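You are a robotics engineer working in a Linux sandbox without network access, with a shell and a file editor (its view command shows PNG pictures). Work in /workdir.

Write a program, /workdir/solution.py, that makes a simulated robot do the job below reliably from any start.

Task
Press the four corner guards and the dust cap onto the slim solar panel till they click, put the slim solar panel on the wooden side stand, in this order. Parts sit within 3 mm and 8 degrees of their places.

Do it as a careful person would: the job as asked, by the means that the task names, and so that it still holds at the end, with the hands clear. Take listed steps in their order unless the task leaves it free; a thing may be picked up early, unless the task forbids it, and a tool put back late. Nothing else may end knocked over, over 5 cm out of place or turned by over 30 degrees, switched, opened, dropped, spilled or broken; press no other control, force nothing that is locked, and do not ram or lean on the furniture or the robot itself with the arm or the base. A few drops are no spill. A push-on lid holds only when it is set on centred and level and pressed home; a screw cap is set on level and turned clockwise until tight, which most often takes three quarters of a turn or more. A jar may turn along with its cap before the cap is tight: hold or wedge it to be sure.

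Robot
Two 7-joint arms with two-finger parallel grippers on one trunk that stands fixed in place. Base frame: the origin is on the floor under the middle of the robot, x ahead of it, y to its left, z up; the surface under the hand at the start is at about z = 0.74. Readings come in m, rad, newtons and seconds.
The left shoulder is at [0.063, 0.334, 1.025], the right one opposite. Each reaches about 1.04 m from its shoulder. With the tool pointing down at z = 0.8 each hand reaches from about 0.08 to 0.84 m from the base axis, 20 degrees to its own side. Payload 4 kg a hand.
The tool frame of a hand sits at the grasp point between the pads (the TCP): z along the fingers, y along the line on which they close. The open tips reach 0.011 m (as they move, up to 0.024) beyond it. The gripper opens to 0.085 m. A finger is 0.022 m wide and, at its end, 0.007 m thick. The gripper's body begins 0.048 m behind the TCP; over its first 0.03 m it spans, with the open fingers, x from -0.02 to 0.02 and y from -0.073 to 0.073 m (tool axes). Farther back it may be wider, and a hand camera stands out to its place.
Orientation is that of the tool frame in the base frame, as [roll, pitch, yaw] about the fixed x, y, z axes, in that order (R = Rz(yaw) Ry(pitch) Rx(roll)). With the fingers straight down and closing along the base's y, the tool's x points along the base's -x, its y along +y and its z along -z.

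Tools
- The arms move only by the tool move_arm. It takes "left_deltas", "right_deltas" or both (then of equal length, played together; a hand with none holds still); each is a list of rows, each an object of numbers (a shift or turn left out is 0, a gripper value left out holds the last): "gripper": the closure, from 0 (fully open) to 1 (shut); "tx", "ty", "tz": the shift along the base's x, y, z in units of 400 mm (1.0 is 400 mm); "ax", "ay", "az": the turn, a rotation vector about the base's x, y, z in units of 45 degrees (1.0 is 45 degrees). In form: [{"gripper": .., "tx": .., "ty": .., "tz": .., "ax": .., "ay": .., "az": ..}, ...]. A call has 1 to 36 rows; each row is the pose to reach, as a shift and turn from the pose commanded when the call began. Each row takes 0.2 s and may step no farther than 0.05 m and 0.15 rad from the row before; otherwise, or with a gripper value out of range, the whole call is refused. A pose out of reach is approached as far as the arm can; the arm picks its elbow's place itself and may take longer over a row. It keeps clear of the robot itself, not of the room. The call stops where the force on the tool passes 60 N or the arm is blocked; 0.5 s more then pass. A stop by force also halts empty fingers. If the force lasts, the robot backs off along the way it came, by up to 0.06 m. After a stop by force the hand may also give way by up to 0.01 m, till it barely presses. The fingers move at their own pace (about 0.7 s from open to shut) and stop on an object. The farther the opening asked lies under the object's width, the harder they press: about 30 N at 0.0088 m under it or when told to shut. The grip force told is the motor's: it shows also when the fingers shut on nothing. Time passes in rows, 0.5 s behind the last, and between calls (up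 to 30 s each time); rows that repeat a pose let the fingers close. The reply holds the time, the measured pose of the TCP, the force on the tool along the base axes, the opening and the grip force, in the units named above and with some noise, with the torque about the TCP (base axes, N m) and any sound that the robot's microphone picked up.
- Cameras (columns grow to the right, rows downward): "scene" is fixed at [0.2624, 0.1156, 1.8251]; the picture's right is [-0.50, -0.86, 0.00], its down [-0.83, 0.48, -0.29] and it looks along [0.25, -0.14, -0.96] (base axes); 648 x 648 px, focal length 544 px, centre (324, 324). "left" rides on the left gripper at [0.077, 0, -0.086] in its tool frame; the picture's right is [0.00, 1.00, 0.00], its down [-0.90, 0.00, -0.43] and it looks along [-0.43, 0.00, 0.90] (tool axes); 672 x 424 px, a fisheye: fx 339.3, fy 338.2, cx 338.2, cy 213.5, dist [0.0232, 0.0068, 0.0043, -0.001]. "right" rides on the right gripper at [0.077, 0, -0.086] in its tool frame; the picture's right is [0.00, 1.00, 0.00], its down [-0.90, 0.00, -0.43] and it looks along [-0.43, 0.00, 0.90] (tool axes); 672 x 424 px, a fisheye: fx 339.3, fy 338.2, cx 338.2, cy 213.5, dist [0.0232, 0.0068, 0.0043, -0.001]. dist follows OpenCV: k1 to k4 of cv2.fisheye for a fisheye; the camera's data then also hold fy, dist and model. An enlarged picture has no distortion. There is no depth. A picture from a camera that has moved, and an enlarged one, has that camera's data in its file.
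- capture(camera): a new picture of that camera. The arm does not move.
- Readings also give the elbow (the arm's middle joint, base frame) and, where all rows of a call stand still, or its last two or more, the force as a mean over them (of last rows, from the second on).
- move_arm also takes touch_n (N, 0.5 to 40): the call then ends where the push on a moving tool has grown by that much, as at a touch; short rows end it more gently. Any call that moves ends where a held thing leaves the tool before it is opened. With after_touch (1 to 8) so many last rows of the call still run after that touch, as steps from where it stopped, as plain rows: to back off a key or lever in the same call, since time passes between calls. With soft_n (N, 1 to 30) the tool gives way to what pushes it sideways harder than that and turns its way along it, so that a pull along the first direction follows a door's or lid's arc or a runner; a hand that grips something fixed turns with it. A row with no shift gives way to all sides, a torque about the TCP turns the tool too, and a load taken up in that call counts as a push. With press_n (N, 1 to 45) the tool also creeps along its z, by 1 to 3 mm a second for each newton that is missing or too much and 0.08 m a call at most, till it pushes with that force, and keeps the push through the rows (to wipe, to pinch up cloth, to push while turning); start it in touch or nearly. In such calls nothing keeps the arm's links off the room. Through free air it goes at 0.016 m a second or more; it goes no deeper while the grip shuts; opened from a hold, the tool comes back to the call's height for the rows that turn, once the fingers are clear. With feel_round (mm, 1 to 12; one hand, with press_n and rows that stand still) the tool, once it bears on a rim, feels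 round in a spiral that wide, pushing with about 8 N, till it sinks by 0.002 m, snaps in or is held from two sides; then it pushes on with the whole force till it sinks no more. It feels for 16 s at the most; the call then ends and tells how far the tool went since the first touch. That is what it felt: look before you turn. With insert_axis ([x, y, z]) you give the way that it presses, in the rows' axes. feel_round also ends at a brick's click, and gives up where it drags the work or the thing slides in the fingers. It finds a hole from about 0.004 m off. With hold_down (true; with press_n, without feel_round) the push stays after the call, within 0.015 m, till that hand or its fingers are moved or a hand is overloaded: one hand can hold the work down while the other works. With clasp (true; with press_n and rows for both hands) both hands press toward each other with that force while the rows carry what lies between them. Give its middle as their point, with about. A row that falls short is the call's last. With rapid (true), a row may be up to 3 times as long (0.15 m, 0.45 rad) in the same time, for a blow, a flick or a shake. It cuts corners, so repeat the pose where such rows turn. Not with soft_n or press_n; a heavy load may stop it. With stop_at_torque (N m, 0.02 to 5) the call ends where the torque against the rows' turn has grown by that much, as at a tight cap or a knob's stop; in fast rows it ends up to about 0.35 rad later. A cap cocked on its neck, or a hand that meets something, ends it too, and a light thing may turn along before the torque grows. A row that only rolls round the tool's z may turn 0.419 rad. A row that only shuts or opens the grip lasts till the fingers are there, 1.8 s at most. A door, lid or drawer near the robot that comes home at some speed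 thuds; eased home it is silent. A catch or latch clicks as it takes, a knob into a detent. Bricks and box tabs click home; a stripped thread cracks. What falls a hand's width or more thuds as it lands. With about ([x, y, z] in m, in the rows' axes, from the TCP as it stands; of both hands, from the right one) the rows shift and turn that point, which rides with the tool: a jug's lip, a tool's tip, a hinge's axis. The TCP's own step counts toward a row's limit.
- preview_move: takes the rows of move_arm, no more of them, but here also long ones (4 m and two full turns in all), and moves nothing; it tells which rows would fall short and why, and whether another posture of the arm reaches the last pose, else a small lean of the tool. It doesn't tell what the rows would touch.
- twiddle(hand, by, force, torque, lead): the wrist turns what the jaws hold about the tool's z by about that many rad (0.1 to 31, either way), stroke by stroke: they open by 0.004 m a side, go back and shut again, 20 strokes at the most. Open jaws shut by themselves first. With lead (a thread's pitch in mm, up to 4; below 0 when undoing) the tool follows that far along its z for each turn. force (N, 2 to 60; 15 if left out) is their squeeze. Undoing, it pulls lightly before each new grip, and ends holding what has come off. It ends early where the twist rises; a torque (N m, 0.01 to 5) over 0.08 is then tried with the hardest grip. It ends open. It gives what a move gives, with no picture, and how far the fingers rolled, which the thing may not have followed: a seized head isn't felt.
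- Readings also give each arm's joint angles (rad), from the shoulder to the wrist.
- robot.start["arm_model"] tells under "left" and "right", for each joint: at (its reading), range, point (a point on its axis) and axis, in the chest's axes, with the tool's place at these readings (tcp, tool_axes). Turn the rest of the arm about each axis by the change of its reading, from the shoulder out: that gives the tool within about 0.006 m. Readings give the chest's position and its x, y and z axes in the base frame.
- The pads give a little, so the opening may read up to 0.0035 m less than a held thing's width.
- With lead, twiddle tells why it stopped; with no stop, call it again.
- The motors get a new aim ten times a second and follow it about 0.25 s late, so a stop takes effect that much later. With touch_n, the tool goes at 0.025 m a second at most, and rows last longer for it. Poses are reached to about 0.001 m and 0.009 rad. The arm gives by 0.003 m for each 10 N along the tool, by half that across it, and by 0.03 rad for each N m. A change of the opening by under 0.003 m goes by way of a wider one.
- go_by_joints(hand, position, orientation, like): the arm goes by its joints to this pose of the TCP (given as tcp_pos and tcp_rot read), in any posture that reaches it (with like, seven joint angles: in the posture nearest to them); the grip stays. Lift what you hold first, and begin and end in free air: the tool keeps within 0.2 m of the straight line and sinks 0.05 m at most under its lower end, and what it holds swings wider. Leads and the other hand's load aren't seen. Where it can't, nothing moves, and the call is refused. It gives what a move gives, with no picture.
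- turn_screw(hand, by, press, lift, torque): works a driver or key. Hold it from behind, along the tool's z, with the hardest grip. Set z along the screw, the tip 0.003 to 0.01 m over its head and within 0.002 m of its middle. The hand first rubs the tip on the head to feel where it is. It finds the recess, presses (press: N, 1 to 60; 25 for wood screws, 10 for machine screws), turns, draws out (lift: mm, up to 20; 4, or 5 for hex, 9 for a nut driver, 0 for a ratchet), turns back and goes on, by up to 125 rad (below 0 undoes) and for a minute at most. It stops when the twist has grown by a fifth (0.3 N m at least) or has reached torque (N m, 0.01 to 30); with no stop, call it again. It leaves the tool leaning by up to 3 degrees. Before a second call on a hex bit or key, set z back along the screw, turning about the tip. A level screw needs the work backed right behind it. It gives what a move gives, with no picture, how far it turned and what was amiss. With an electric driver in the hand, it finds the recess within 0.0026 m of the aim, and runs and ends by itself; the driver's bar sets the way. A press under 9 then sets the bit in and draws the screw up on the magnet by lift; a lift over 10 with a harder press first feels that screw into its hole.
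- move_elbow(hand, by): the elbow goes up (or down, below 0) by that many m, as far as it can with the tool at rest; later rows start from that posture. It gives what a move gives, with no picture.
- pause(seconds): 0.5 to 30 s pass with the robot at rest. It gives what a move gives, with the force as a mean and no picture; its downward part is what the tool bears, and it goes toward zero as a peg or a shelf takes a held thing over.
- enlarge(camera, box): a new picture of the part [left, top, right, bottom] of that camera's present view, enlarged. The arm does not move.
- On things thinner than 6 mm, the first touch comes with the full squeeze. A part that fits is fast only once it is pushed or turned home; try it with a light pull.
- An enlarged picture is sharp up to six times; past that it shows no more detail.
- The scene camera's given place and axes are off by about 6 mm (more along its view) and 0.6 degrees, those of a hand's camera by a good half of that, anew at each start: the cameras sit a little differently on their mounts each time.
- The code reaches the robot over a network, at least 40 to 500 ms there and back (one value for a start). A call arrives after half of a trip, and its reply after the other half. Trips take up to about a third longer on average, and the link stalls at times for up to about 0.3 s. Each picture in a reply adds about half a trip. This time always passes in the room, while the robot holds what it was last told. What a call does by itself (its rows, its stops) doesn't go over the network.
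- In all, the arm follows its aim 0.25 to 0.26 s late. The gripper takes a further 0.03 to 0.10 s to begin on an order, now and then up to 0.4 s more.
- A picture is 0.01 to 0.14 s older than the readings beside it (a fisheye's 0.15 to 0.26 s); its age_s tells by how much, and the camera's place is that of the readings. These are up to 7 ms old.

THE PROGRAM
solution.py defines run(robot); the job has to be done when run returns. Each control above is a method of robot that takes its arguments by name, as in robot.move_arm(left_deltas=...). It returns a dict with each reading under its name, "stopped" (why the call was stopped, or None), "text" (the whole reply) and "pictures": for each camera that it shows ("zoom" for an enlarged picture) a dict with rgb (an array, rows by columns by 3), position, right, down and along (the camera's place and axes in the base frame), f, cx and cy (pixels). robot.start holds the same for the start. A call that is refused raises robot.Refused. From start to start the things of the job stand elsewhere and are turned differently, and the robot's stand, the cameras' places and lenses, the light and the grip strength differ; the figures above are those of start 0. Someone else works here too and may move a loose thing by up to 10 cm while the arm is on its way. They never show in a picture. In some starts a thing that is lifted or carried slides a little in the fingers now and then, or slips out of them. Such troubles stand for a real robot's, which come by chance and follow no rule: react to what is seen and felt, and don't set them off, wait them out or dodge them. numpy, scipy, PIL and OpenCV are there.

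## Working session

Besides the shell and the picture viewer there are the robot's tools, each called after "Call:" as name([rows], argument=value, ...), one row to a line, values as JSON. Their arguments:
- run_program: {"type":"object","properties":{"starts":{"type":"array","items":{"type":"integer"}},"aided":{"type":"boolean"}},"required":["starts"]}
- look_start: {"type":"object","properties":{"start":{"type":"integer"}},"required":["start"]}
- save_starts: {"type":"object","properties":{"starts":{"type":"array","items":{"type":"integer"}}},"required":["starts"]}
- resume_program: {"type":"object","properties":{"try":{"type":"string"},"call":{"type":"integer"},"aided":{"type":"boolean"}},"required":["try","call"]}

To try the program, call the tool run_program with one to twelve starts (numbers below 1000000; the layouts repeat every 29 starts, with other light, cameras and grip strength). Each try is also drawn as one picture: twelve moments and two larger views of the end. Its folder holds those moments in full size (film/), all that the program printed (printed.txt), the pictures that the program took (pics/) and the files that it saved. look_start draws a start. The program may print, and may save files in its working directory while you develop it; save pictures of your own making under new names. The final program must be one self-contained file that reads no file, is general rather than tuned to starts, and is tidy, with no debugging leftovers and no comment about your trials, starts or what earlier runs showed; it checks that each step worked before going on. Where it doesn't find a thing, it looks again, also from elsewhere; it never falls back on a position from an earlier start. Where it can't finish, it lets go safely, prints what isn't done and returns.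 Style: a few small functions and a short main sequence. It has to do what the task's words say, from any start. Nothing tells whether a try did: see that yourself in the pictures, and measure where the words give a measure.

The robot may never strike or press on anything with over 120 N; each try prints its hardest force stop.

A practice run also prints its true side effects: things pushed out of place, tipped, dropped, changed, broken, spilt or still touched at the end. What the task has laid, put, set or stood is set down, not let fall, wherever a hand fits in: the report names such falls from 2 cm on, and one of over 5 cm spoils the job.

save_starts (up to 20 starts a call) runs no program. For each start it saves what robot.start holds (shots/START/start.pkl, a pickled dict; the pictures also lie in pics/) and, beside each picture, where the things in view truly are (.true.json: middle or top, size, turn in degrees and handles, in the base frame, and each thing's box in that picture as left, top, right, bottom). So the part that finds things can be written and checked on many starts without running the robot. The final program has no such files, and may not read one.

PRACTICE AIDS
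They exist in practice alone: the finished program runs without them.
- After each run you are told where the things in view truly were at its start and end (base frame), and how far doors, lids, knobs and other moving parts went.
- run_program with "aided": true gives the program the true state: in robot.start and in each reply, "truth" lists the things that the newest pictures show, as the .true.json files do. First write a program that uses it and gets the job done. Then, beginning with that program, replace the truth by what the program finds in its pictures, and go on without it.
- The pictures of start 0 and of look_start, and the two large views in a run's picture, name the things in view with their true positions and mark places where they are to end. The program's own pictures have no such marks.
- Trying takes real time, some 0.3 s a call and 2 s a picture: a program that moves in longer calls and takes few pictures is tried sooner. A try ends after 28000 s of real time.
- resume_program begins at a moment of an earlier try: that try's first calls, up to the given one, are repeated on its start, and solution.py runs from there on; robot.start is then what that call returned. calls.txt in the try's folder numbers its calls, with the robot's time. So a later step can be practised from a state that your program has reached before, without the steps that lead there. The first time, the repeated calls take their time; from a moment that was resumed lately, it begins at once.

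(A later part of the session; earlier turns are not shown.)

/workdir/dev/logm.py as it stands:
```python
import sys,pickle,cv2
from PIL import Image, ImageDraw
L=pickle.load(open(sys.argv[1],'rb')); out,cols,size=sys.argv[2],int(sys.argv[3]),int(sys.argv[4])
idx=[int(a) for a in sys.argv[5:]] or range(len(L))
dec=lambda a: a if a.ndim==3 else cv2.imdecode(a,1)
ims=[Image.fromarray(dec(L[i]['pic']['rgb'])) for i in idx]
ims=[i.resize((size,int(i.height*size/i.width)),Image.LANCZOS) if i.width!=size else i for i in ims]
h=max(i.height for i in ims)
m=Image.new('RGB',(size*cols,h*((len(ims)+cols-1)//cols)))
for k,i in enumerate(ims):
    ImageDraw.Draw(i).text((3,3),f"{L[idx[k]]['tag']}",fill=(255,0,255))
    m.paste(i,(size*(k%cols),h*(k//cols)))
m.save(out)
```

Call:
run_program(starts=[127,130,131,132,133,135,137,138])

```text
start 127: the program ran to its end; ended at 1137 s after 594 calls; force stops 0; side effects: none; picture: runs/043_start127/film.png
truly, at the start (base frame, m): corner guard middle [0.423, 0.297, 0.754], turned 62.0 degrees; corner guard middle [0.36, 0.081, 0.754], turned 160.0 degrees; corner guard middle [0.555, 0.332, 0.754], turned -73.0 degrees; corner guard middle [0.677, 0.236, 0.754], turned -87.0 degrees; dust cap middle [0.42, 0.06, 0.748], turned 80.0 degrees; slim solar panel middle [0.606, 0.046, 0.757], turned 120.0 degrees; wooden side stand top [0.518, -0.247, 0.764], turned -90.0 degrees; leaflet middle [0.83, 0.082, 0.873], turned -90.0 degrees; spring plunger middle [0.518, -0.497, 0.773], turned -90.0 degrees; spring plunger middle [0.568, -0.497, 0.773], turned -90.0 degrees; spring plunger middle [0.468, -0.497, 0.773], turned -90.0 degrees; spring plunger middle [0.618, -0.497, 0.773], turned -90.0 degrees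; plunger holder middle [0.518, -0.497, 0.748], turned -90.0 degrees; spring plunger middle [0.418, -0.497, 0.773], turned -90.0 degrees
truly, at the end (base frame, m): corner guard middle [0.537, -0.119, 0.784], turned 0.0 degrees; corner guard middle [0.537, -0.377, 0.784], turned -90.0 degrees; corner guard middle [0.501, -0.119, 0.784], turned 90.0 degrees; corner guard middle [0.501, -0.377, 0.784], turned -180.0 degrees; dust cap middle [0.519, -0.336, 0.791], turned 83.0 degrees; slim solar panel middle [0.519, -0.248, 0.777], turned -90.0 degrees; wooden side stand top [0.518, -0.247, 0.764], turned -90.0 degrees; spring plunger middle [0.418, -0.497, 0.773], turned -90.0 degrees; spring plunger middle [0.468, -0.497, 0.773], turned -90.0 degrees; spring plunger middle [0.518, -0.497, 0.773], turned -90.0 degrees; spring plunger middle [0.568, -0.497, 0.773], turned -90.0 degrees; plunger holder middle [0.518, -0.497, 0.748], turned -90.0 degrees; spring plunger middle [0.618, -0.497, 0.773], turned -90.0 degrees; union nut middle [0.403, -0.646, 0.747], turned 90.0 degrees; union nut middle [0.411, -0.713, 0.747], turned 90.0 degrees
64s #31 brought to fixture in 1
82s #43 FALL [ -4.2 -42.2  16. ][   0.     0.  -179.4]
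82s #43 pic7 Looking again: harness.
130s #59   rests [492.9 101.9 772.8][-39.4  -0.   90.1]
158s #66 pic13 Looking again: the fingers met something on their way to the solar panel.
245s #105 brought to fixture in 2
259s #113 FALL [-37.9 -45.2  16. ][   0.     0.  -174.6]
259s #113 pic21 Looking again: harness.
305s #129   rests [496.1 133.6 769.2][-26.2  -0.   93.1]
333s #144 brought to fixture in 1
350s #153 FALL [  23.1 -105.2   16. ][0.  0.  0.2]
350s #153 pic29 Looking again: harness.
397s #169   rests [436.7  78.8 767.6][-16.9  -0.8 -86.7]
421s #184 brought to fixture in 1
438s #195 FALL [-30.3 -45.7  16. ][0.  0.  4.5]
438s #195 pic37 Looking again: harness.
485s #211   rests [482.7 126.7 770.7][ 26.2  -0.6 -91.4]
511s #228 brought to fixture in 1
762s #424 brought to stand in 1
780s #433 FALL [-156.9   34.4   16. ][ 0.   0.  -5.3]
780s #433 pic70 Looking again: harness.
851s #465 brought to stand in 1
871s #476 FALL [-170.6   18.4   16. ][0.  0.  6.6]
871s #476 pic78 Looking again: harness.
947s #510 brought to stand in 1
963s #518 FALL [-109.5   28.2   16. ][0.  0.  0.2]
963s #518 pic86 Looking again: harness.
1036s #550 brought to stand in 1
1057s #560 FALL [-277.1   24.4   16. ][0.  0.  2.6]
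1057s #560 pic94 Looking again: harness.
1103s #575   rests [543.2  31.  774.8][ -2.2  -6.4 -87.3]
1132s #591 brought to stand in 1
1132s #591 pic102 Done: all five parts have clicked in, and the panel lies on the stand.

start 130: the program ran to its end; ended at 1333 s after 649 calls; force stops 0; side effects: none; picture: runs/043_start130/film.png
truly, at the start (base frame, m): corner guard middle [0.465, 0.241, 0.754], turned 105.0 degrees; corner guard middle [0.683, 0.278, 0.754], turned -172.0 degrees; corner guard middle [0.592, 0.265, 0.754], turned -95.0 degrees; corner guard middle [0.474, 0.016, 0.754], turned -130.0 degrees; dust cap middle [0.459, -0.092, 0.748], turned 85.0 degrees; slim solar panel middle [0.656, 0.01, 0.757], turned 116.0 degrees; wooden side stand top [0.568, -0.297, 0.764], turned -90.0 degrees; spring plunger middle [0.518, -0.547, 0.773], turned -90.0 degrees; spring plunger middle [0.468, -0.547, 0.773], turned -90.0 degrees
truly, at the end (base frame, m): corner guard middle [0.551, -0.426, 0.784], turned -180.0 degrees; corner guard middle [0.55, -0.168, 0.784], turned 90.0 degrees; corner guard middle [0.586, -0.168, 0.784], turned 0.0 degrees; corner guard middle [0.587, -0.426, 0.784], turned -90.0 degrees; dust cap middle [0.568, -0.209, 0.791], turned 86.0 degrees; slim solar panel middle [0.569, -0.297, 0.777], turned 90.0 degrees; wooden side stand top [0.568, -0.297, 0.764], turned -90.0 degrees; spring plunger middle [0.468, -0.547, 0.773], turned -90.0 degrees; spring plunger middle [0.518, -0.547, 0.773], turned -90.0 degrees; spring plunger middle [0.568, -0.547, 0.773], turned -90.0 degrees; plunger holder middle [0.568, -0.547, 0.748], turned -90.0 degrees; spring plunger middle [0.618, -0.547, 0.773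], turned -90.0 degrees; spring plunger middle [0.668, -0.547, 0.773], turned -90.0 degrees; union nut middle [0.453, -0.696, 0.747], turned 90.0 degrees
77s #34 brought to fixture in 1
103s #46 FALL [ -1.2 -40.8  16. ][  0.    0.  177.1]
103s #46 pic7 Looking again: harness.
180s #76 brought to fixture in 1
198s #86 FALL [  6.4 -41.5  16. ][  0.    0.  177.7]
198s #86 pic15 Looking again: harness.
312s #140 brought to fixture in 1
331s #150 FALL [-15.1 -51.   16. ][   0.     0.  -179.6]
331s #150 pic25 Looking again: harness.
382s #166   rests [550.5  59.4 774. ][-39.1  -0.5  89.7]
460s #203 brought to fixture in 1
489s #216 FALL [-121.7  -11.    16. ][  0.    0.  173.2]
489s #216 pic35 Looking again: harness.
538s #231   rests [604.5 169.5 766.6][ 0.8 -3.3 80.7]
569s #247 brought to fixture in 1
897s #458 brought to stand in 1
921s #470 FALL [-187.7   14.    16. ][   0.     0.  -179.6]
921s #470 pic68 Looking again: harness.
1006s #506 brought to stand in 1
1028s #518 FALL [-140.3   24.2   16. ][  0.    0.  174.6]
1028s #518 pic76 Looking again: harness.
1115s #554 brought to stand in 1
1138s #566 FALL [-152.9  -13.2   16. ][  0.    0.  176.4]
1138s #566 pic84 Looking again: harness.
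1223s #601 brought to stand in 1
1245s #613 FALL [-95.7  29.   16. ][   0.     0.  -173.7]
1245s #613 pic92 Looking again: harness.
1327s #646 brought to stand in 1
1327s #646 pic100 Done: all five parts have clicked in, and the panel lies on the stand.

start 131: the program ran to its end; ended at 1184 s after 621 calls; force stops 0; side effects: none; picture: runs/043_start131/film.png
truly, at the start (base frame, m): corner guard middle [0.74, 0.244, 0.754], turned 1.0 degrees; corner guard middle [0.539, 0.242, 0.754], turned -118.0 degrees; corner guard middle [0.432, 0.076, 0.754], turned 174.0 degrees; corner guard middle [0.54, -0.057, 0.754], turned 118.0 degrees; dust cap middle [0.549, 0.15, 0.748], turned -24.0 degrees; slim solar panel middle [0.658, 0.048, 0.777], turned -90.0 degrees; wooden side stand top [0.618, -0.297, 0.764], turned -90.0 degrees; leaflet middle [0.851, -0.153, 0.873], turned -102.0 degrees
truly, at the end (base frame, m): corner guard middle [0.601, -0.168, 0.784], turned 90.0 degrees; corner guard middle [0.636, -0.168, 0.784], turned 0.0 degrees; corner guard middle [0.602, -0.426, 0.784], turned -180.0 degrees; corner guard middle [0.638, -0.426, 0.784], turned -90.0 degrees; dust cap middle [0.62, -0.385, 0.791], turned -25.0 degrees; slim solar panel middle [0.619, -0.297, 0.777], turned -90.0 degrees; wooden side stand top [0.618, -0.297, 0.764], turned -90.0 degrees; spring plunger middle [0.518, -0.547, 0.773], turned -90.0 degrees; spring plunger middle [0.568, -0.547, 0.773], turned -90.0 degrees; spring plunger middle [0.618, -0.547, 0.773], turned -90.0 degrees; plunger holder middle [0.618, -0.547, 0.748], turned -90.0 degrees; spring plunger middle [0.668, -0.547, 0.773], turned -90.0 degrees; union nut middle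 [0.503, -0.696, 0.747], turned 90.0 degrees; spring plunger middle [0.718, -0.547, 0.773], turned -90.0 degrees
39s #15 brought to fixture in 1
61s #24 FALL [-82.8 -75.8  16. ][0.  0.  0.8]
61s #24 pic5 Looking again: harness.
108s #39   rests [568.6 136.9 767.5][-17.2  -0.7 -92.2]
136s #54 brought to fixture in 1
159s #65 FALL [-52.5 -18.4  16. ][ 0.   0.  -0.2]
159s #65 pic13 Looking again: harness.
205s #80   rests [636.6  93.1 771.5][ -0.9   5.3 -91.7]
265s #117 brought to fixture in 1
282s #126 FALL [ 74.4 -80.8  16. ][  0.    0.  164.5]
282s #126 pic23 Looking again: harness.
328s #142   rests [568.8 -35.6 772.6][-8.3  4.3 76.1]
361s #163 brought to fixture in 1
377s #173 FALL [-59.1   7.4  16. ][   0.     0.  -171.3]
377s #173 pic31 Looking again: harness.
426s #189   rests [665.3  97.2 772.7][-0.2 -5.9 98.6]
482s #224 brought to fixture in 1
794s #446 brought to stand in 1
810s #455 FALL [-70.2  10.5  16. ][ 0.   0.  -2.6]
810s #455 pic68 Looking again: harness.
882s #488 brought to stand in 1
898s #497 FALL [-91.2  -7.7  16. ][0.  0.  0.6]
898s #497 pic76 Looking again: harness.
975s #530 brought to stand in 1
996s #542 FALL [-142.5   -8.2   16. ][ 0.   0.  10.4]
996s #542 pic84 Looking again: harness.
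1073s #575 brought to stand in 1
1099s #587 FALL [-119.8   21.8   16. ][0.  0.  2.8]
1099s #587 pic92 Looking again: harness.
1176s #618 brought to stand in 1
1176s #618 pic100 Done: all five parts have clicked in, and the panel lies on the stand.

start 132: the program ran to its end; ended at 1137 s after 625 calls; force stops 0; side effects: none; picture: runs/043_start132/film.png
truly, at the start (base frame, m): corner guard middle [0.722, 0.184, 0.754], turned -38.0 degrees; corner guard middle [0.462, -0.057, 0.754], turned -94.0 degrees; corner guard middle [0.823, 0.211, 0.754], turned -141.0 degrees; corner guard middle [0.687, 0.289, 0.754], turned 151.0 degrees; dust cap middle [0.458, -0.115, 0.748], turned -76.0 degrees; slim solar panel middle [0.515, 0.298, 0.753], turned 73.0 degrees; wooden side stand top [0.568, -0.297, 0.764], turned -90.0 degrees; leaflet middle [0.776, -0.115, 0.873], turned -91.0 degrees; black plug middle [0.704, 0.594, 0.746], turned -90.0 degrees
truly, at the end (base frame, m): corner guard middle [0.587, -0.169, 0.784], turned -1.0 degrees; corner guard middle [0.585, -0.426, 0.784], turned -90.0 degrees; corner guard middle [0.549, -0.426, 0.784], turned 179.0 degrees; corner guard middle [0.551, -0.168, 0.784], turned 89.0 degrees; dust cap middle [0.569, -0.209, 0.791], turned -78.0 degrees; slim solar panel middle [0.568, -0.297, 0.777], turned 89.0 degrees; wooden side stand top [0.568, -0.297, 0.764], turned -90.0 degrees; spring plunger middle [0.468, -0.547, 0.773], turned -90.0 degrees; spring plunger middle [0.518, -0.547, 0.773], turned -90.0 degrees; spring plunger middle [0.568, -0.547, 0.773], turned -90.0 degrees; plunger holder middle [0.568, -0.547, 0.748], turned -90.0 degrees; spring plunger middle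 [0.618, -0.547, 0.773], turned -90.0 degrees; spring plunger middle [0.668, -0.547, 0.773], turned -90.0 degrees; union nut middle [0.453, -0.696, 0.747], turned 90.0 degrees
68s #34 brought to fixture in 1
92s #47 FALL [ -7.  -39.5  16. ][   0.     0.  -174.3]
92s #47 pic7 Looking again: harness.
160s #79 brought to fixture in 1
175s #87 FALL [-12.9 -37.5  16. ][  0.   0. 177.]
175s #87 pic15 Looking again: harness.
244s #117 brought to fixture in 1
259s #126 FALL [-62.  -24.5  16. ][  0.    0.  178.1]
259s #126 pic23 Looking again: harness.
304s #141   rests [581.2 109.1 770.5][-14.7  -2.3  92.9]
316s #148 pic29 Looking again: the right arm stopped short: stopped in row 3 (right hand): the held thing left the tool; the commanded pose is now the measured one.
363s #164   rests [581.9 111.5 770. ][-16.2  -1.8  99.2]
389s #181 brought to fixture in 2
405s #191 FALL [-44.5 -50.2  16. ][   0.     0.  -176.5]
405s #191 pic37 Looking again: harness.
450s #206   rests [551.3  96.8 770. ][-26.2  -0.3  92. ]
478s #225 brought to fixture in 1
777s #452 brought to stand in 1
789s #459 pic71 Looking again: the right arm stopped short: stopped in row 2 (right hand): the held thing left the tool; the commanded pose is now the measured one.
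857s #492 brought to stand in 1
876s #504 FALL [-75.8  -8.2  16. ][   0.     0.  -169.4]
876s #504 pic79 Looking again: harness.
949s #537 brought to stand in 1
966s #548 FALL [-76.3  -9.3  16. ][   0.     0.  -176.3]
966s #548 pic87 Looking again: harness.
1040s #581 brought to stand in 1
1057s #589 FALL [-203.2   18.8   16. ][  0.   0. 179.]
1057s #589 pic95 Looking again: harness.
1103s #604   rests [583.3 -92.8 778. ][-8.9  6.4 89.1]
1132s #622 brought to stand in 1
1132s #622 pic103 Done: all five parts have clicked in, and the panel lies on the stand.

start 133: the program ran to its end; ended at 1590 s after 862 calls; force stops 0; side effects: none; picture: runs/043_start133/film.png
truly, at the start (base frame, m): corner guard middle [0.493, 0.11, 0.754], turned -11.0 degrees; corner guard middle [0.579, 0.271, 0.754], turned 90.0 degrees; corner guard middle [0.796, 0.16, 0.754], turned -3.0 degrees; corner guard middle [0.398, -0.116, 0.754], turned -18.0 degrees; dust cap middle [0.407, 0.146, 0.748], turned 17.0 degrees; slim solar panel middle [0.584, 0.006, 0.757], turned -16.0 degrees; wooden side stand top [0.568, -0.297, 0.764], turned -90.0 degrees; leaflet middle [0.879, -0.111, 0.873], turned -98.0 degrees
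truly, at the end (base frame, m): corner guard middle [0.587, -0.426, 0.784], turned -90.0 degrees; corner guard middle [0.55, -0.169, 0.784], turned 91.0 degrees; corner guard middle [0.585, -0.168, 0.784], turned 0.0 degrees; corner guard middle [0.551, -0.426, 0.784], turned -179.0 degrees; dust cap middle [0.568, -0.209, 0.791], turned 129.0 degrees; slim solar panel middle [0.568, -0.297, 0.777], turned 90.0 degrees; wooden side stand top [0.568, -0.297, 0.764], turned -90.0 degrees; spring plunger middle [0.468, -0.547, 0.773], turned -90.0 degrees; spring plunger middle [0.518, -0.547, 0.773], turned -90.0 degrees; spring plunger middle [0.568, -0.547, 0.773], turned -90.0 degrees; plunger holder middle [0.568, -0.547, 0.748], turned -90.0 degrees; spring plunger middle [0.618, -0.547, 0.773], turned -90.0 degrees; spring plunger middle [0.668, -0.547, 0.773], turned -90.0 degrees; union nut middle [0.453, -0.696, 0.747], turned 90.0 degrees
73s #36 brought to fixture in 1
96s #49 FALL [  1.2 -49.6  16. ][ 0.   0.  -4.5]
96s #49 pic7 Looking again: harness.
142s #64   rests [536.6  50.4 770.4][ 28.6  -0.2 -89.9]
173s #82 brought to fixture in 1
190s #93 FALL [-94.8 -38.   16. ][   0.     0.  -170.4]
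190s #93 pic15 Looking again: harness.
238s #109   rests [568.4 142.7 769.5][-20.9  -0.9 103.8]
266s #127 brought to fixture in 1
282s #137 FALL [ -3.7 -40.9  16. ][   0.     0.  -174.5]
282s #137 pic23 Looking again: harness.
379s #190 brought to fixture in 1
404s #201 FALL [-114.5  -16.2   16. ][  0.    0.  179.7]
404s #201 pic33 Looking again: harness.
479s #237 brought to fixture in 1
523s #259 pic48 Looking again: the fingers missed the corner guard.
570s #275 brought to fixture in 1
626s #318 pic58 Looking again: the left arm stopped short: stopped in row 5 (left hand): the held thing left the tool; the commanded pose is now the measured one.
673s #333 brought to fixture in 1
864s #485 press dust cap False
899s #509 feel False
900s #510 press dust cap False
927s #535 feel False
928s #536 press dust cap False
928s #536 pic82 Looking again: the dust cap does not click in.
986s #558 brought to fixture in 1
1014s #572 pic90 Looking again: the left arm stopped short: stopped in row 18 (left hand): the held thing left the tool; the commanded pose is now the measured one.
1064s #588 brought to fixture in 1
1154s #651 brought to stand in 1
1173s #661 FALL [-225.4   -4.7   16. ][  0.    0.  172.5]
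1173s #661 pic103 Looking again: harness.
1217s #676   rests [561.2 -65.5 775.7][-8.4  5.5 81.6]
1248s #696 brought to stand in 1
1266s #706 FALL [-100.3   17.3   16. ][   0.     0.  -168.6]
1266s #706 pic111 Looking again: harness.
1340s #743 brought to stand in 1
1359s #755 FALL [-54.8  24.4  16. ][   0.     0.  -174.7]
1359s #755 pic119 Looking again: harness.
1420s #781 pic125 Looking again: the right arm stopped short: stopped in row 8 (right hand): the held thing left the tool; the commanded pose is now the measured one.
1491s #814 brought to stand in 2
1510s #826 FALL [-128.3    6.9   16. ][   0.     0.  -169.8]
1510s #826 pic133 Looking again: harness.
1584s #859 brought to stand in 1
1584s #859 pic141 Done: all five parts have clicked in, and the panel lies on the stand.

start 135: the program ran to its end; ended at 2595 s after 634 calls; force stops 0; side effects: none; picture: runs/043_start135/film.png
truly, at the start (base frame, m): corner guard middle [0.532, 0.311, 0.754], turned 43.0 degrees; corner guard middle [0.602, 0.38, 0.754], turned -43.0 degrees; corner guard middle [0.492, 0.223, 0.754], turned -174.0 degrees; corner guard middle [0.755, 0.275, 0.754], turned -37.0 degrees; dust cap middle [0.558, 0.231, 0.748], turned -100.0 degrees; slim solar panel middle [0.612, 0.1, 0.757], turned -173.0 degrees; wooden side stand top [0.618, -0.247, 0.764], turned -90.0 degrees; black plug middle [0.754, 0.644, 0.746], turned -90.0 degrees
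truly, at the end (base frame, m): corner guard middle [0.532, 0.311, 0.754], turned 43.0 degrees; corner guard middle [0.602, 0.38, 0.754], turned -43.0 degrees; corner guard middle [0.492, 0.223, 0.754], turned -174.0 degrees; corner guard middle [0.755, 0.275, 0.754], turned -37.0 degrees; dust cap middle [0.558, 0.231, 0.748], turned -100.0 degrees; slim solar panel middle [0.58, 0.101, 0.769], turned 89.0 degrees; wooden side stand top [0.618, -0.247, 0.764], turned -90.0 degrees; spring plunger middle [0.518, -0.497, 0.773], turned -90.0 degrees; spring plunger middle [0.568, -0.497, 0.773], turned -90.0 degrees; spring plunger middle [0.618, -0.497, 0.773], turned -90.0 degrees; plunger holder middle [0.618, -0.497, 0.748], turned -90.0 degrees; union nut middle [0.503, -0.646, 0.747], turned 90.0 degrees; spring plunger middle [0.668, -0.497, 0.773], turned -90.0 degrees; spring plunger middle [0.718, -0.497, 0.773], turned -90.0 degrees; union nut middle [0.511, -0.713, 0.747], turned 90.0 degrees
91 Looking again: the panel is not in sight.
1010s #260 pic95 Looking again: the panel is not in sight.
1054s #270 pic99 Looking again: the panel is not in sight.
1097s #280 pic103 Looking again: the panel is not in sight.
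1140s #290 pic107 Looking again: the panel is not in sight.
1182s #300 pic111 Looking again: the panel is not in sight.
1225s #310 pic115 Looking again: the panel is not in sight.
1268s #320 pic119 Looking again: the panel is not in sight.
1310s #330 pic123 Looking again: the panel is not in sight.
1353s #340 pic127 Looking again: the panel is not in sight.
1394s #350 pic131 Looking again: the panel is not in sight.
1437s #360 pic135 Looking again: the panel is not in sight.
1479s #370 pic139 Looking again: the panel is not in sight.
1521s #380 pic143 Looking again: the panel is not in sight.
1562s #390 pic147 Looking again: the panel is not in sight.
1604s #400 pic151 Looking again: the panel is not in sight.
1646s #410 pic155 Looking again: the panel is not in sight.
1688s #420 pic159 Looking again: the panel is not in sight.
1730s #430 pic163 Looking again: the panel is not in sight.
1772s #440 pic167 Looking again: the panel is not in sight.
1814s #450 pic171 Looking again: the panel is not in sight.
1855s #460 pic175 Looking again: the panel is not in sight.
1897s #470 pic179 Looking again: the panel is not in sight.
1939s #480 pic183 Looking again: the panel is not in sight.
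1982s #490 pic187 Looking again: the panel is not in sight.
2025s #500 pic191 Looking again: the panel is not in sight.
2067s #510 pic195 Looking again: the panel is not in sight.
2110s #520 pic199 Looking again: the panel is not in sight.
2153s #530 pic203 Looking again: the panel is not in sight.
2196s #540 pic207 Looking again: the panel is not in sight.
2238s #550 pic211 Looking again: the panel is not in sight.
2281s #560 pic215 Looking again: the panel is not in sight.
2323s #570 pic219 Looking again: the panel is not in sight.
2366s #580 pic223 Looking again: the panel is not in sight.
2409s #590 pic227 Looking again: the panel is not in sight.
2451s #600 pic231 Looking again: the panel is not in sight.
2495s #610 pic235 Looking again: the panel is not in sight.
2537s #620 pic239 Looking again: the panel is not in sight.
2580s #630 pic243 Looking again: the panel is not in sight.
2580s #630 pic243 Not done: press on a corner guard, press on a corner guard, press on a corner guard, press on a corner guard, press on a dust cap, lay the panel on the stand.

start 137: the program ran to its end; ended at 3514 s after 1196 calls; force stops 0; side effects: none; picture: runs/043_start137/film.png
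truly, at the start (base frame, m): corner guard middle [0.511, 0.206, 0.754], turned 142.0 degrees; corner guard middle [0.566, 0.327, 0.754], turned -96.0 degrees; corner guard middle [0.817, 0.291, 0.754], turned -110.0 degrees; corner guard middle [0.421, -0.08, 0.754], turned -128.0 degrees; dust cap middle [0.436, 0.159, 0.748], turned -69.0 degrees; slim solar panel middle [0.563, 0.071, 0.757], turned 175.0 degrees; wooden side stand top [0.568, -0.247, 0.764], turned -90.0 degrees
truly, at the end (base frame, m): corner guard middle [0.159, -0.043, 0.059], turned 80.0 degrees; corner guard middle [0.594, 0.229, 0.784], turned 89.0 degrees; corner guard middle [0.63, 0.229, 0.784], turned -1.0 degrees; corner guard middle [0.59, -0.028, 0.784], turned 179.0 degrees; dust cap middle [0.436, 0.159, 0.748], turned -69.0 degrees; slim solar panel middle [0.61, 0.1, 0.777], turned -91.0 degrees; wooden side stand top [0.568, -0.247, 0.764], turned -90.0 degrees; spring plunger middle [0.468, -0.497, 0.773], turned -90.0 degrees; spring plunger middle [0.518, -0.497, 0.773], turned -90.0 degrees; spring plunger middle [0.568, -0.497, 0.773], turned -90.0 degrees; plunger holder middle [0.568, -0.497, 0.748], turned -90.0 degrees; spring plunger middle [0.618, -0.497, 0.773], turned -90.0 degrees; union nut middle [0.453, -0.646, 0.747], turned 90.0 degrees; spring plunger middle [0.668, -0.497, 0.773], turned -90.0 degrees; union nut middle [0.461, -0.713, 0.747], turned 90.0 degrees
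.
2389s #863 brought to fixture in 1
2389s #863 pic257 Looking again: no loose corner guard is in sight.
2439s #878 brought to fixture in 1
2439s #878 pic263 Looking again: no loose corner guard is in sight.
2490s #893 brought to fixture in 1
2490s #893 pic269 Looking again: no loose corner guard is in sight.
2541s #908 brought to fixture in 1
2541s #908 pic275 Looking again: no loose corner guard is in sight.
2593s #923 brought to fixture in 1
2593s #923 pic281 Looking again: no loose corner guard is in sight.
2644s #938 brought to fixture in 1
2644s #938 pic287 Looking again: no loose corner guard is in sight.
2695s #953 brought to fixture in 1
2695s #953 pic293 Looking again: no loose corner guard is in sight.
2746s #968 brought to fixture in 1
2746s #968 pic299 Looking again: no loose corner guard is in sight.
2797s #983 brought to fixture in 1
2797s #983 pic305 Looking again: no loose corner guard is in sight.
2848s #998 brought to fixture in 1
2848s #998 pic311 Looking again: no loose corner guard is in sight.
2899s #1013 brought to fixture in 1
2899s #1013 pic317 Looking again: no loose corner guard is in sight.
2950s #1028 brought to fixture in 1
2950s #1028 pic323 Looking again: no loose corner guard is in sight.
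3001s #1043 brought to fixture in 1
3001s #1043 pic329 Looking again: no loose corner guard is in sight.
3052s #1058 brought to fixture in 1
3052s #1058 pic335 Looking again: no loose corner guard is in sight.
3102s #1073 brought to fixture in 1
3102s #1073 pic341 Looking again: no loose corner guard is in sight.
3153s #1088 brought to fixture in 1
3153s #1088 pic347 Looking again: no loose corner guard is in sight.
3204s #1103 brought to fixture in 1
3204s #1103 pic353 Looking again: no loose corner guard is in sight.
3255s #1118 brought to fixture in 1
3255s #1118 pic359 Looking again: no loose corner guard is in sight.
3306s #1133 brought to fixture in 1
3306s #1133 pic365 Looking again: no loose corner guard is in sight.
3357s #1148 brought to fixture in 1
3357s #1148 pic371 Looking again: no loose corner guard is in sight.
3407s #1163 brought to fixture in 1
3407s #1163 pic377 Looking again: no loose corner guard is in sight.
3457s #1178 brought to fixture in 1
3457s #1178 pic383 Looking again: no loose corner guard is in sight.
3506s #1193 brought to fixture in 1
3506s #1193 pic389 Looking again: no loose corner guard is in sight.
3506s #1193 pic389 Not done: press on a corner guard, press on a dust cap, lay the panel on the stand.

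start 138: the program ran to its end; ended at 1085 s after 598 calls; force stops 0; side effects: none; picture: runs/043_start138/film.png
truly, at the start (base frame, m): corner guard middle [0.628, 0.063, 0.754], turned 70.0 degrees; corner guard middle [0.668, 0.284, 0.754], turned 37.0 degrees; corner guard middle [0.44, 0.392, 0.754], turned -135.0 degrees; corner guard middle [0.367, 0.237, 0.754], turned 70.0 degrees; dust cap middle [0.426, 0.297, 0.748], turned 168.0 degrees; slim solar panel middle [0.353, 0.039, 0.753], turned -120.0 degrees; wooden side stand top [0.468, -0.197, 0.764], turned -90.0 degrees
truly, at the end (base frame, m): corner guard middle [0.451, -0.069, 0.784], turned 90.0 degrees; corner guard middle [0.45, -0.327, 0.784], turned 180.0 degrees; corner guard middle [0.486, -0.327, 0.784], turned -90.0 degrees; corner guard middle [0.487, -0.069, 0.784], turned -1.0 degrees; dust cap middle [0.468, -0.286, 0.791], turned -99.0 degrees; slim solar panel middle [0.469, -0.198, 0.777], turned -90.0 degrees; wooden side stand top [0.468, -0.197, 0.764], turned -90.0 degrees; spring plunger middle [0.418, -0.447, 0.773], turned -90.0 degrees; spring plunger middle [0.468, -0.447, 0.773], turned -90.0 degrees; spring plunger middle [0.368, -0.447, 0.773], turned -90.0 degrees; spring plunger middle [0.518, -0.447, 0.773], turned -90.0 degrees; plunger holder middle [0.468, -0.447, 0.748], turned -90.0 degrees; spring plunger middle [0.568, -0.447, 0.773], turned -90.0 degrees; union nut middle [0.353, -0.596, 0.747], turned 90.0 degrees; union nut middle [0.361, -0.663, 0.747], turned 90.0 degrees; vacuum bar middle [0.488, -0.722, 0.773], turned -90.0 degrees
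64s #31 brought to fixture in 1
81s #43 FALL [-42.4 -38.8  16. ][0.  0.  0.7]
81s #43 pic7 Looking again: harness.
128s #59   rests [455.6 189.  769.3][ 24.9  -0.2 -89.9]
152s #75 brought to fixture in 1
167s #84 FALL [-21.9 -47.9  16. ][ 0.   0.  -4.8]
167s #84 pic15 Looking again: harness.
214s #100   rests [442.6 174.3 771.8][ 24.8   1.3 -97.1]
260s #130 brought to fixture in 1
276s #139 FALL [ 61.1 -77.   16. ][0.  0.  4.1]
276s #139 pic25 Looking again: harness.
321s #154   rests [422.2  87.6 772.7][ -0.8  -5.8 -85.2]
345s #169 brought to fixture in 1
359s #178 FALL [-25.1 -41.5  16. ][ 0.   0.  -0.5]
359s #178 pic33 Looking again: harness.
404s #193   rests [443.  171.1 772.3][ 35.9  -0.1 -91.7]
456s #226 brought to fixture in 1
701s #417 brought to stand in 1
720s #428 FALL [-201.2   19.1   16. ][  0.    0.  176.4]
720s #428 pic68 Looking again: harness.
794s #463 brought to stand in 1
811s #474 FALL [-60.9  -6.1  16. ][  0.    0.  176.9]
811s #474 pic76 Looking again: harness.
884s #508 brought to stand in 1
902s #518 FALL [-86.7   2.9  16. ][   0.     0.  -168.6]
902s #518 pic84 Looking again: harness.
981s #550 brought to stand in 1
1005s #561 FALL [-164.    11.9   16. ][0.  0.  4.3]
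1005s #561 pic92 Looking again: harness.
1078s #595 brought to stand in 1
1078s #595 pic100 Done: all five parts have clicked in, and the panel lies on the stand.
```

```bash
cd /workdir; grep -E '^\*\*\*|FALL|rests' runs/043_start135/trace.txt | head -8 | cut -c1-160; grep -m1 -A40 FALL runs/043_start135/trace.txt | grep -E 'pattern|look' | head -24; grep -E '^\*\*\*|FALL|rests|survey|picked|draw_away|set_aside' runs/043_start137/trace.txt | head -60 | cut -c1-190; python3 dev/logm.py runs/043_start135/log.pkl v/a.png 4 336 8 9 10 11 12 13 14 15
```

```text
84s #39 FALL [  3.2 -43.5  16. ][   0.     0.  -179.8]
*** 84s #39 pic7 Looking again: harness.
*** 115s #50 pic11 Looking again: the panel is not in sight.
*** 158s #60 pic15 Looking again: the panel is not in sight.
*** 201s #70 pic19 Looking again: the panel is not in sight.
*** 244s #80 pic23 Looking again: the panel is not in sight.
*** 287s #90 pic27 Looking again: the panel is not in sight.
*** 329s #100 pic31 Looking again: the panel is not in sight.
98s #45   look 8 f 324
98s #46   look 9 f 324
115s #49   look 10 f 324
115s #50   look 11 f 324
115s #50  pattern [ 618.1 -246.3  764. ][  0.   0. -90.] 0.97
115s #50  pattern [651.  95. 764.][  0.    0.  -87.7] 0.93
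115s #50  pattern [856.6  38.9 740. ][0.  0.  9.7] 0.98
115s #50  pattern [358.7 193.1 756. ][   0.    0. -172.] 0.44
115s #50  pattern [360.7 195.1 780. ][   0.     0.  -169.7] 0.44
141s #55   look 12 f 324
141s #56   look 13 f 324
158s #59   look 14 f 324
158s #60   look 15 f 324
158s #60  pattern [ 618. -247.  764.][  0.   0. -90.] 0.98
158s #60  pattern [652.1  99.2 764. ][  0.    0.  -88.9] 0.93
158s #60  pattern [859.5  34.1 740. ][0.  0.  9.7] 0.92
158s #60  pattern [375.9 358.6 756. ][ 0.   0.  62.4] 0.41
158s #60  pattern [486.1 138.2 780. ][ 0.   0.  -7.5] 0.41
185s #65   look 16 f 324
185s #66   look 17 f 324
35s #12 survey [('cor', [414.0, -82.0]), ('cor', [509.0, 208.0]), ('cor', [567.0, 327.0]), ('cor', [818.0, 290.0]), ('dus', [435.0, 159.0])]
65s #22 picked right solar panel [563.6  77.5 758. ][  0.    0.  175.4] grasp [-0.   0.   5.5][180.   0. 180.]
93s #37 picked right solar panel [619.3  98.3 780. ][  0.    0.  -89.8] grasp [-0.   0.   5.5][180.   0. 180.]
98s #40 FALL [-40.4 -51.7  16. ][ 0.   0.  -4.2]
*** 98s #40 pic7 Looking again: harness.
130s #51 survey [('cor', [415.0, -82.0]), ('cor', [509.0, 208.0]), ('cor', [567.0, 327.0]), ('cor', [817.0, 290.0]), ('dus', [436.0, 160.0])]
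148s #56   rests [565.4 136.  769.1][ 23.6   0.3 -91.2]
159s #62 picked right solar panel [565.4 136.  769.1][ 23.6   0.3 -91.2] grasp [26.5  0.   9.4][180.   -6.9 180. ]
183s #76 picked right solar panel [632.7  96.6 780. ][  0.    0.  -95.1] grasp [25.   0.   5.5][180.   0. 180.]
207s #91 picked right solar panel [624.7  97.3 780. ][  0.    0.  -91.2] grasp [25.   0.   5.5][180.   0. 180.]
239s #108 picked left solar panel [621.8  99.4 780. ][  0.    0.  -88.6] grasp [ 0.  -0.   5.5][180.   0.  -0.]
244s #111 FALL [-77.4  -8.2  16. ][0.  0.  0.4]
*** 244s #111 pic19 Looking again: harness.
274s #121 survey [('cor', [414.0, -81.0]), ('cor', [509.0, 206.0]), ('cor', [567.0, 327.0]), ('cor', [818.0, 290.0]), ('dus', [435.0, 159.0])]
290s #126   rests [606.3 175.  775.4][ -0.2   7.  -88.7]
*** 302s #132 pic25 Looking again: the left arm stopped short: stopped in row 3 (left hand): the held thing left the tool; the commanded pose is now the measured one.
334s #144 survey [('cor', [414.0, -82.0]), ('cor', [509.0, 208.0]), ('cor', [567.0, 327.0]), ('cor', [817.0, 290.0]), ('dus', [435.0, 159.0])]
352s #149   rests [608.  177.1 775.4][ -0.2   7.  -88.6]
362s #154 picked left solar panel [608.  177.1 775.4][ -0.2   7.  -88.6] grasp [ 0.  -0.   5.5][180.   0.  -0.]
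398s #176 picked right solar panel [610.  100.4 780. ][  0.    0.  -88.9] grasp [-0.   0.   5.5][180.   0. 180.]
403s #179 FALL [ -9.3 -50.8  16. ][0.  0.  5.6]
*** 403s #179 pic33 Looking again: harness.
432s #189 survey [('cor', [414.0, -82.0]), ('cor', [567.0, 327.0]), ('cor', [818.0, 290.0]), ('dus', [436.0, 161.0])]
449s #194   rests [544.8 106.5 771. ][ 30.5  -0.2 -89.7]
460s #199 picked right solar panel [544.8 106.5 771. ][ 30.5  -0.2 -89.7] grasp [-0.  0.  9.][180.   0. 180.]
492s #215 picked left solar panel [621.4  98.2 780. ][  0.    0.  -90.1] grasp [ 0.  -0.   5.5][180.   0.  -0.]
498s #218 FALL [-108.9   15.3   16. ][0.  0.  0.4]
*** 498s #218 pic41 Looking again: harness.
528s #228 survey [('cor', [415.0, -82.0]), ('cor', [566.0, 327.0]), ('cor', [817.0, 290.0]), ('dus', [435.0, 159.0])]
543s #233   rests [636.3 207.2 764.8][-13.7   0.2 -89.3]
557s #241 picked left solar panel [636.3 207.2 764.8][-13.7   0.2 -89.3] grasp [25.  -0.   7.1][180.   0.  -0.]
626s #277 picked left corner guard [567.6 326.  740. ][  0.    0.  -95.3] grasp [-0.   0.  39.9][180.   0. 180.]
671s #309 picked left corner guard [818.2 289.9 740. ][   0.     0.  -109.5] grasp [ -0.  -12.9  40.4][180.  -48.1  90. ]
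685s #317 set_aside left [439.   -5.8 833.4][-179.9  -48.3   30.2]
710s #327 picked left corner guard [450.7   0.3 740. ][  0.    0.  -59.8] grasp [ 0.  -0.  39.9][180.   0.  -0.]
750s #359 picked right corner guard [421.  -83.1 740. ][   0.     0.  -128.7] grasp [-0.   0.  39.9][180.   0. 180.]
*** 770s #379 pic65 Looking again: no loose corner guard is in sight.
802s #389 survey [('dus', [437.0, 159.0])]
*** 819s #394 pic71 Looking again: no loose corner guard is in sight.
854s #405 survey [('dus', [437.0, 161.0])]
*** 871s #410 pic77 Looking again: no loose corner guard is in sight.
906s #421 survey [('dus', [437.0, 159.0])]
*** 924s #426 pic83 Looking again: no loose corner guard is in sight.
957s #436 survey [('dus', [437.0, 159.0])]
*** 975s #441 pic89 Looking again: no loose corner guard is in sight.
1009s #452 survey [('dus', [437.0, 160.0])]
*** 1026s #457 pic95 Looking again: no loose corner guard is in sight.
1061s #468 survey [('dus', [437.0, 160.0])]
*** 1078s #473 pic101 Looking again: no loose corner guard is in sight.
1111s #483 survey [('dus', [437.0, 159.0])]
*** 1128s #488 pic107 Looking again: no loose corner guard is in sight.
1162s #498 survey [('dus', [436.0, 161.0])]
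*** 1178s #503 pic113 Looking again: no loose corner guard is in sight.
1212s #513 survey [('dus', [437.0, 159.0])]
*** 1229s #518 pic119 Looking again: no loose corner guard is in sight.
1262s #528 survey [('dus', [437.0, 159.0])]
*** 1278s #533 pic125 Looking again: no loose corner guard is in sight.
1312s #543 survey [('dus', [437.0, 161.0])]
*** 1328s #548 pic131 Looking again: no loose corner guard is in sight.
1362s #558 survey [('dus', [437.0, 160.0])]
```

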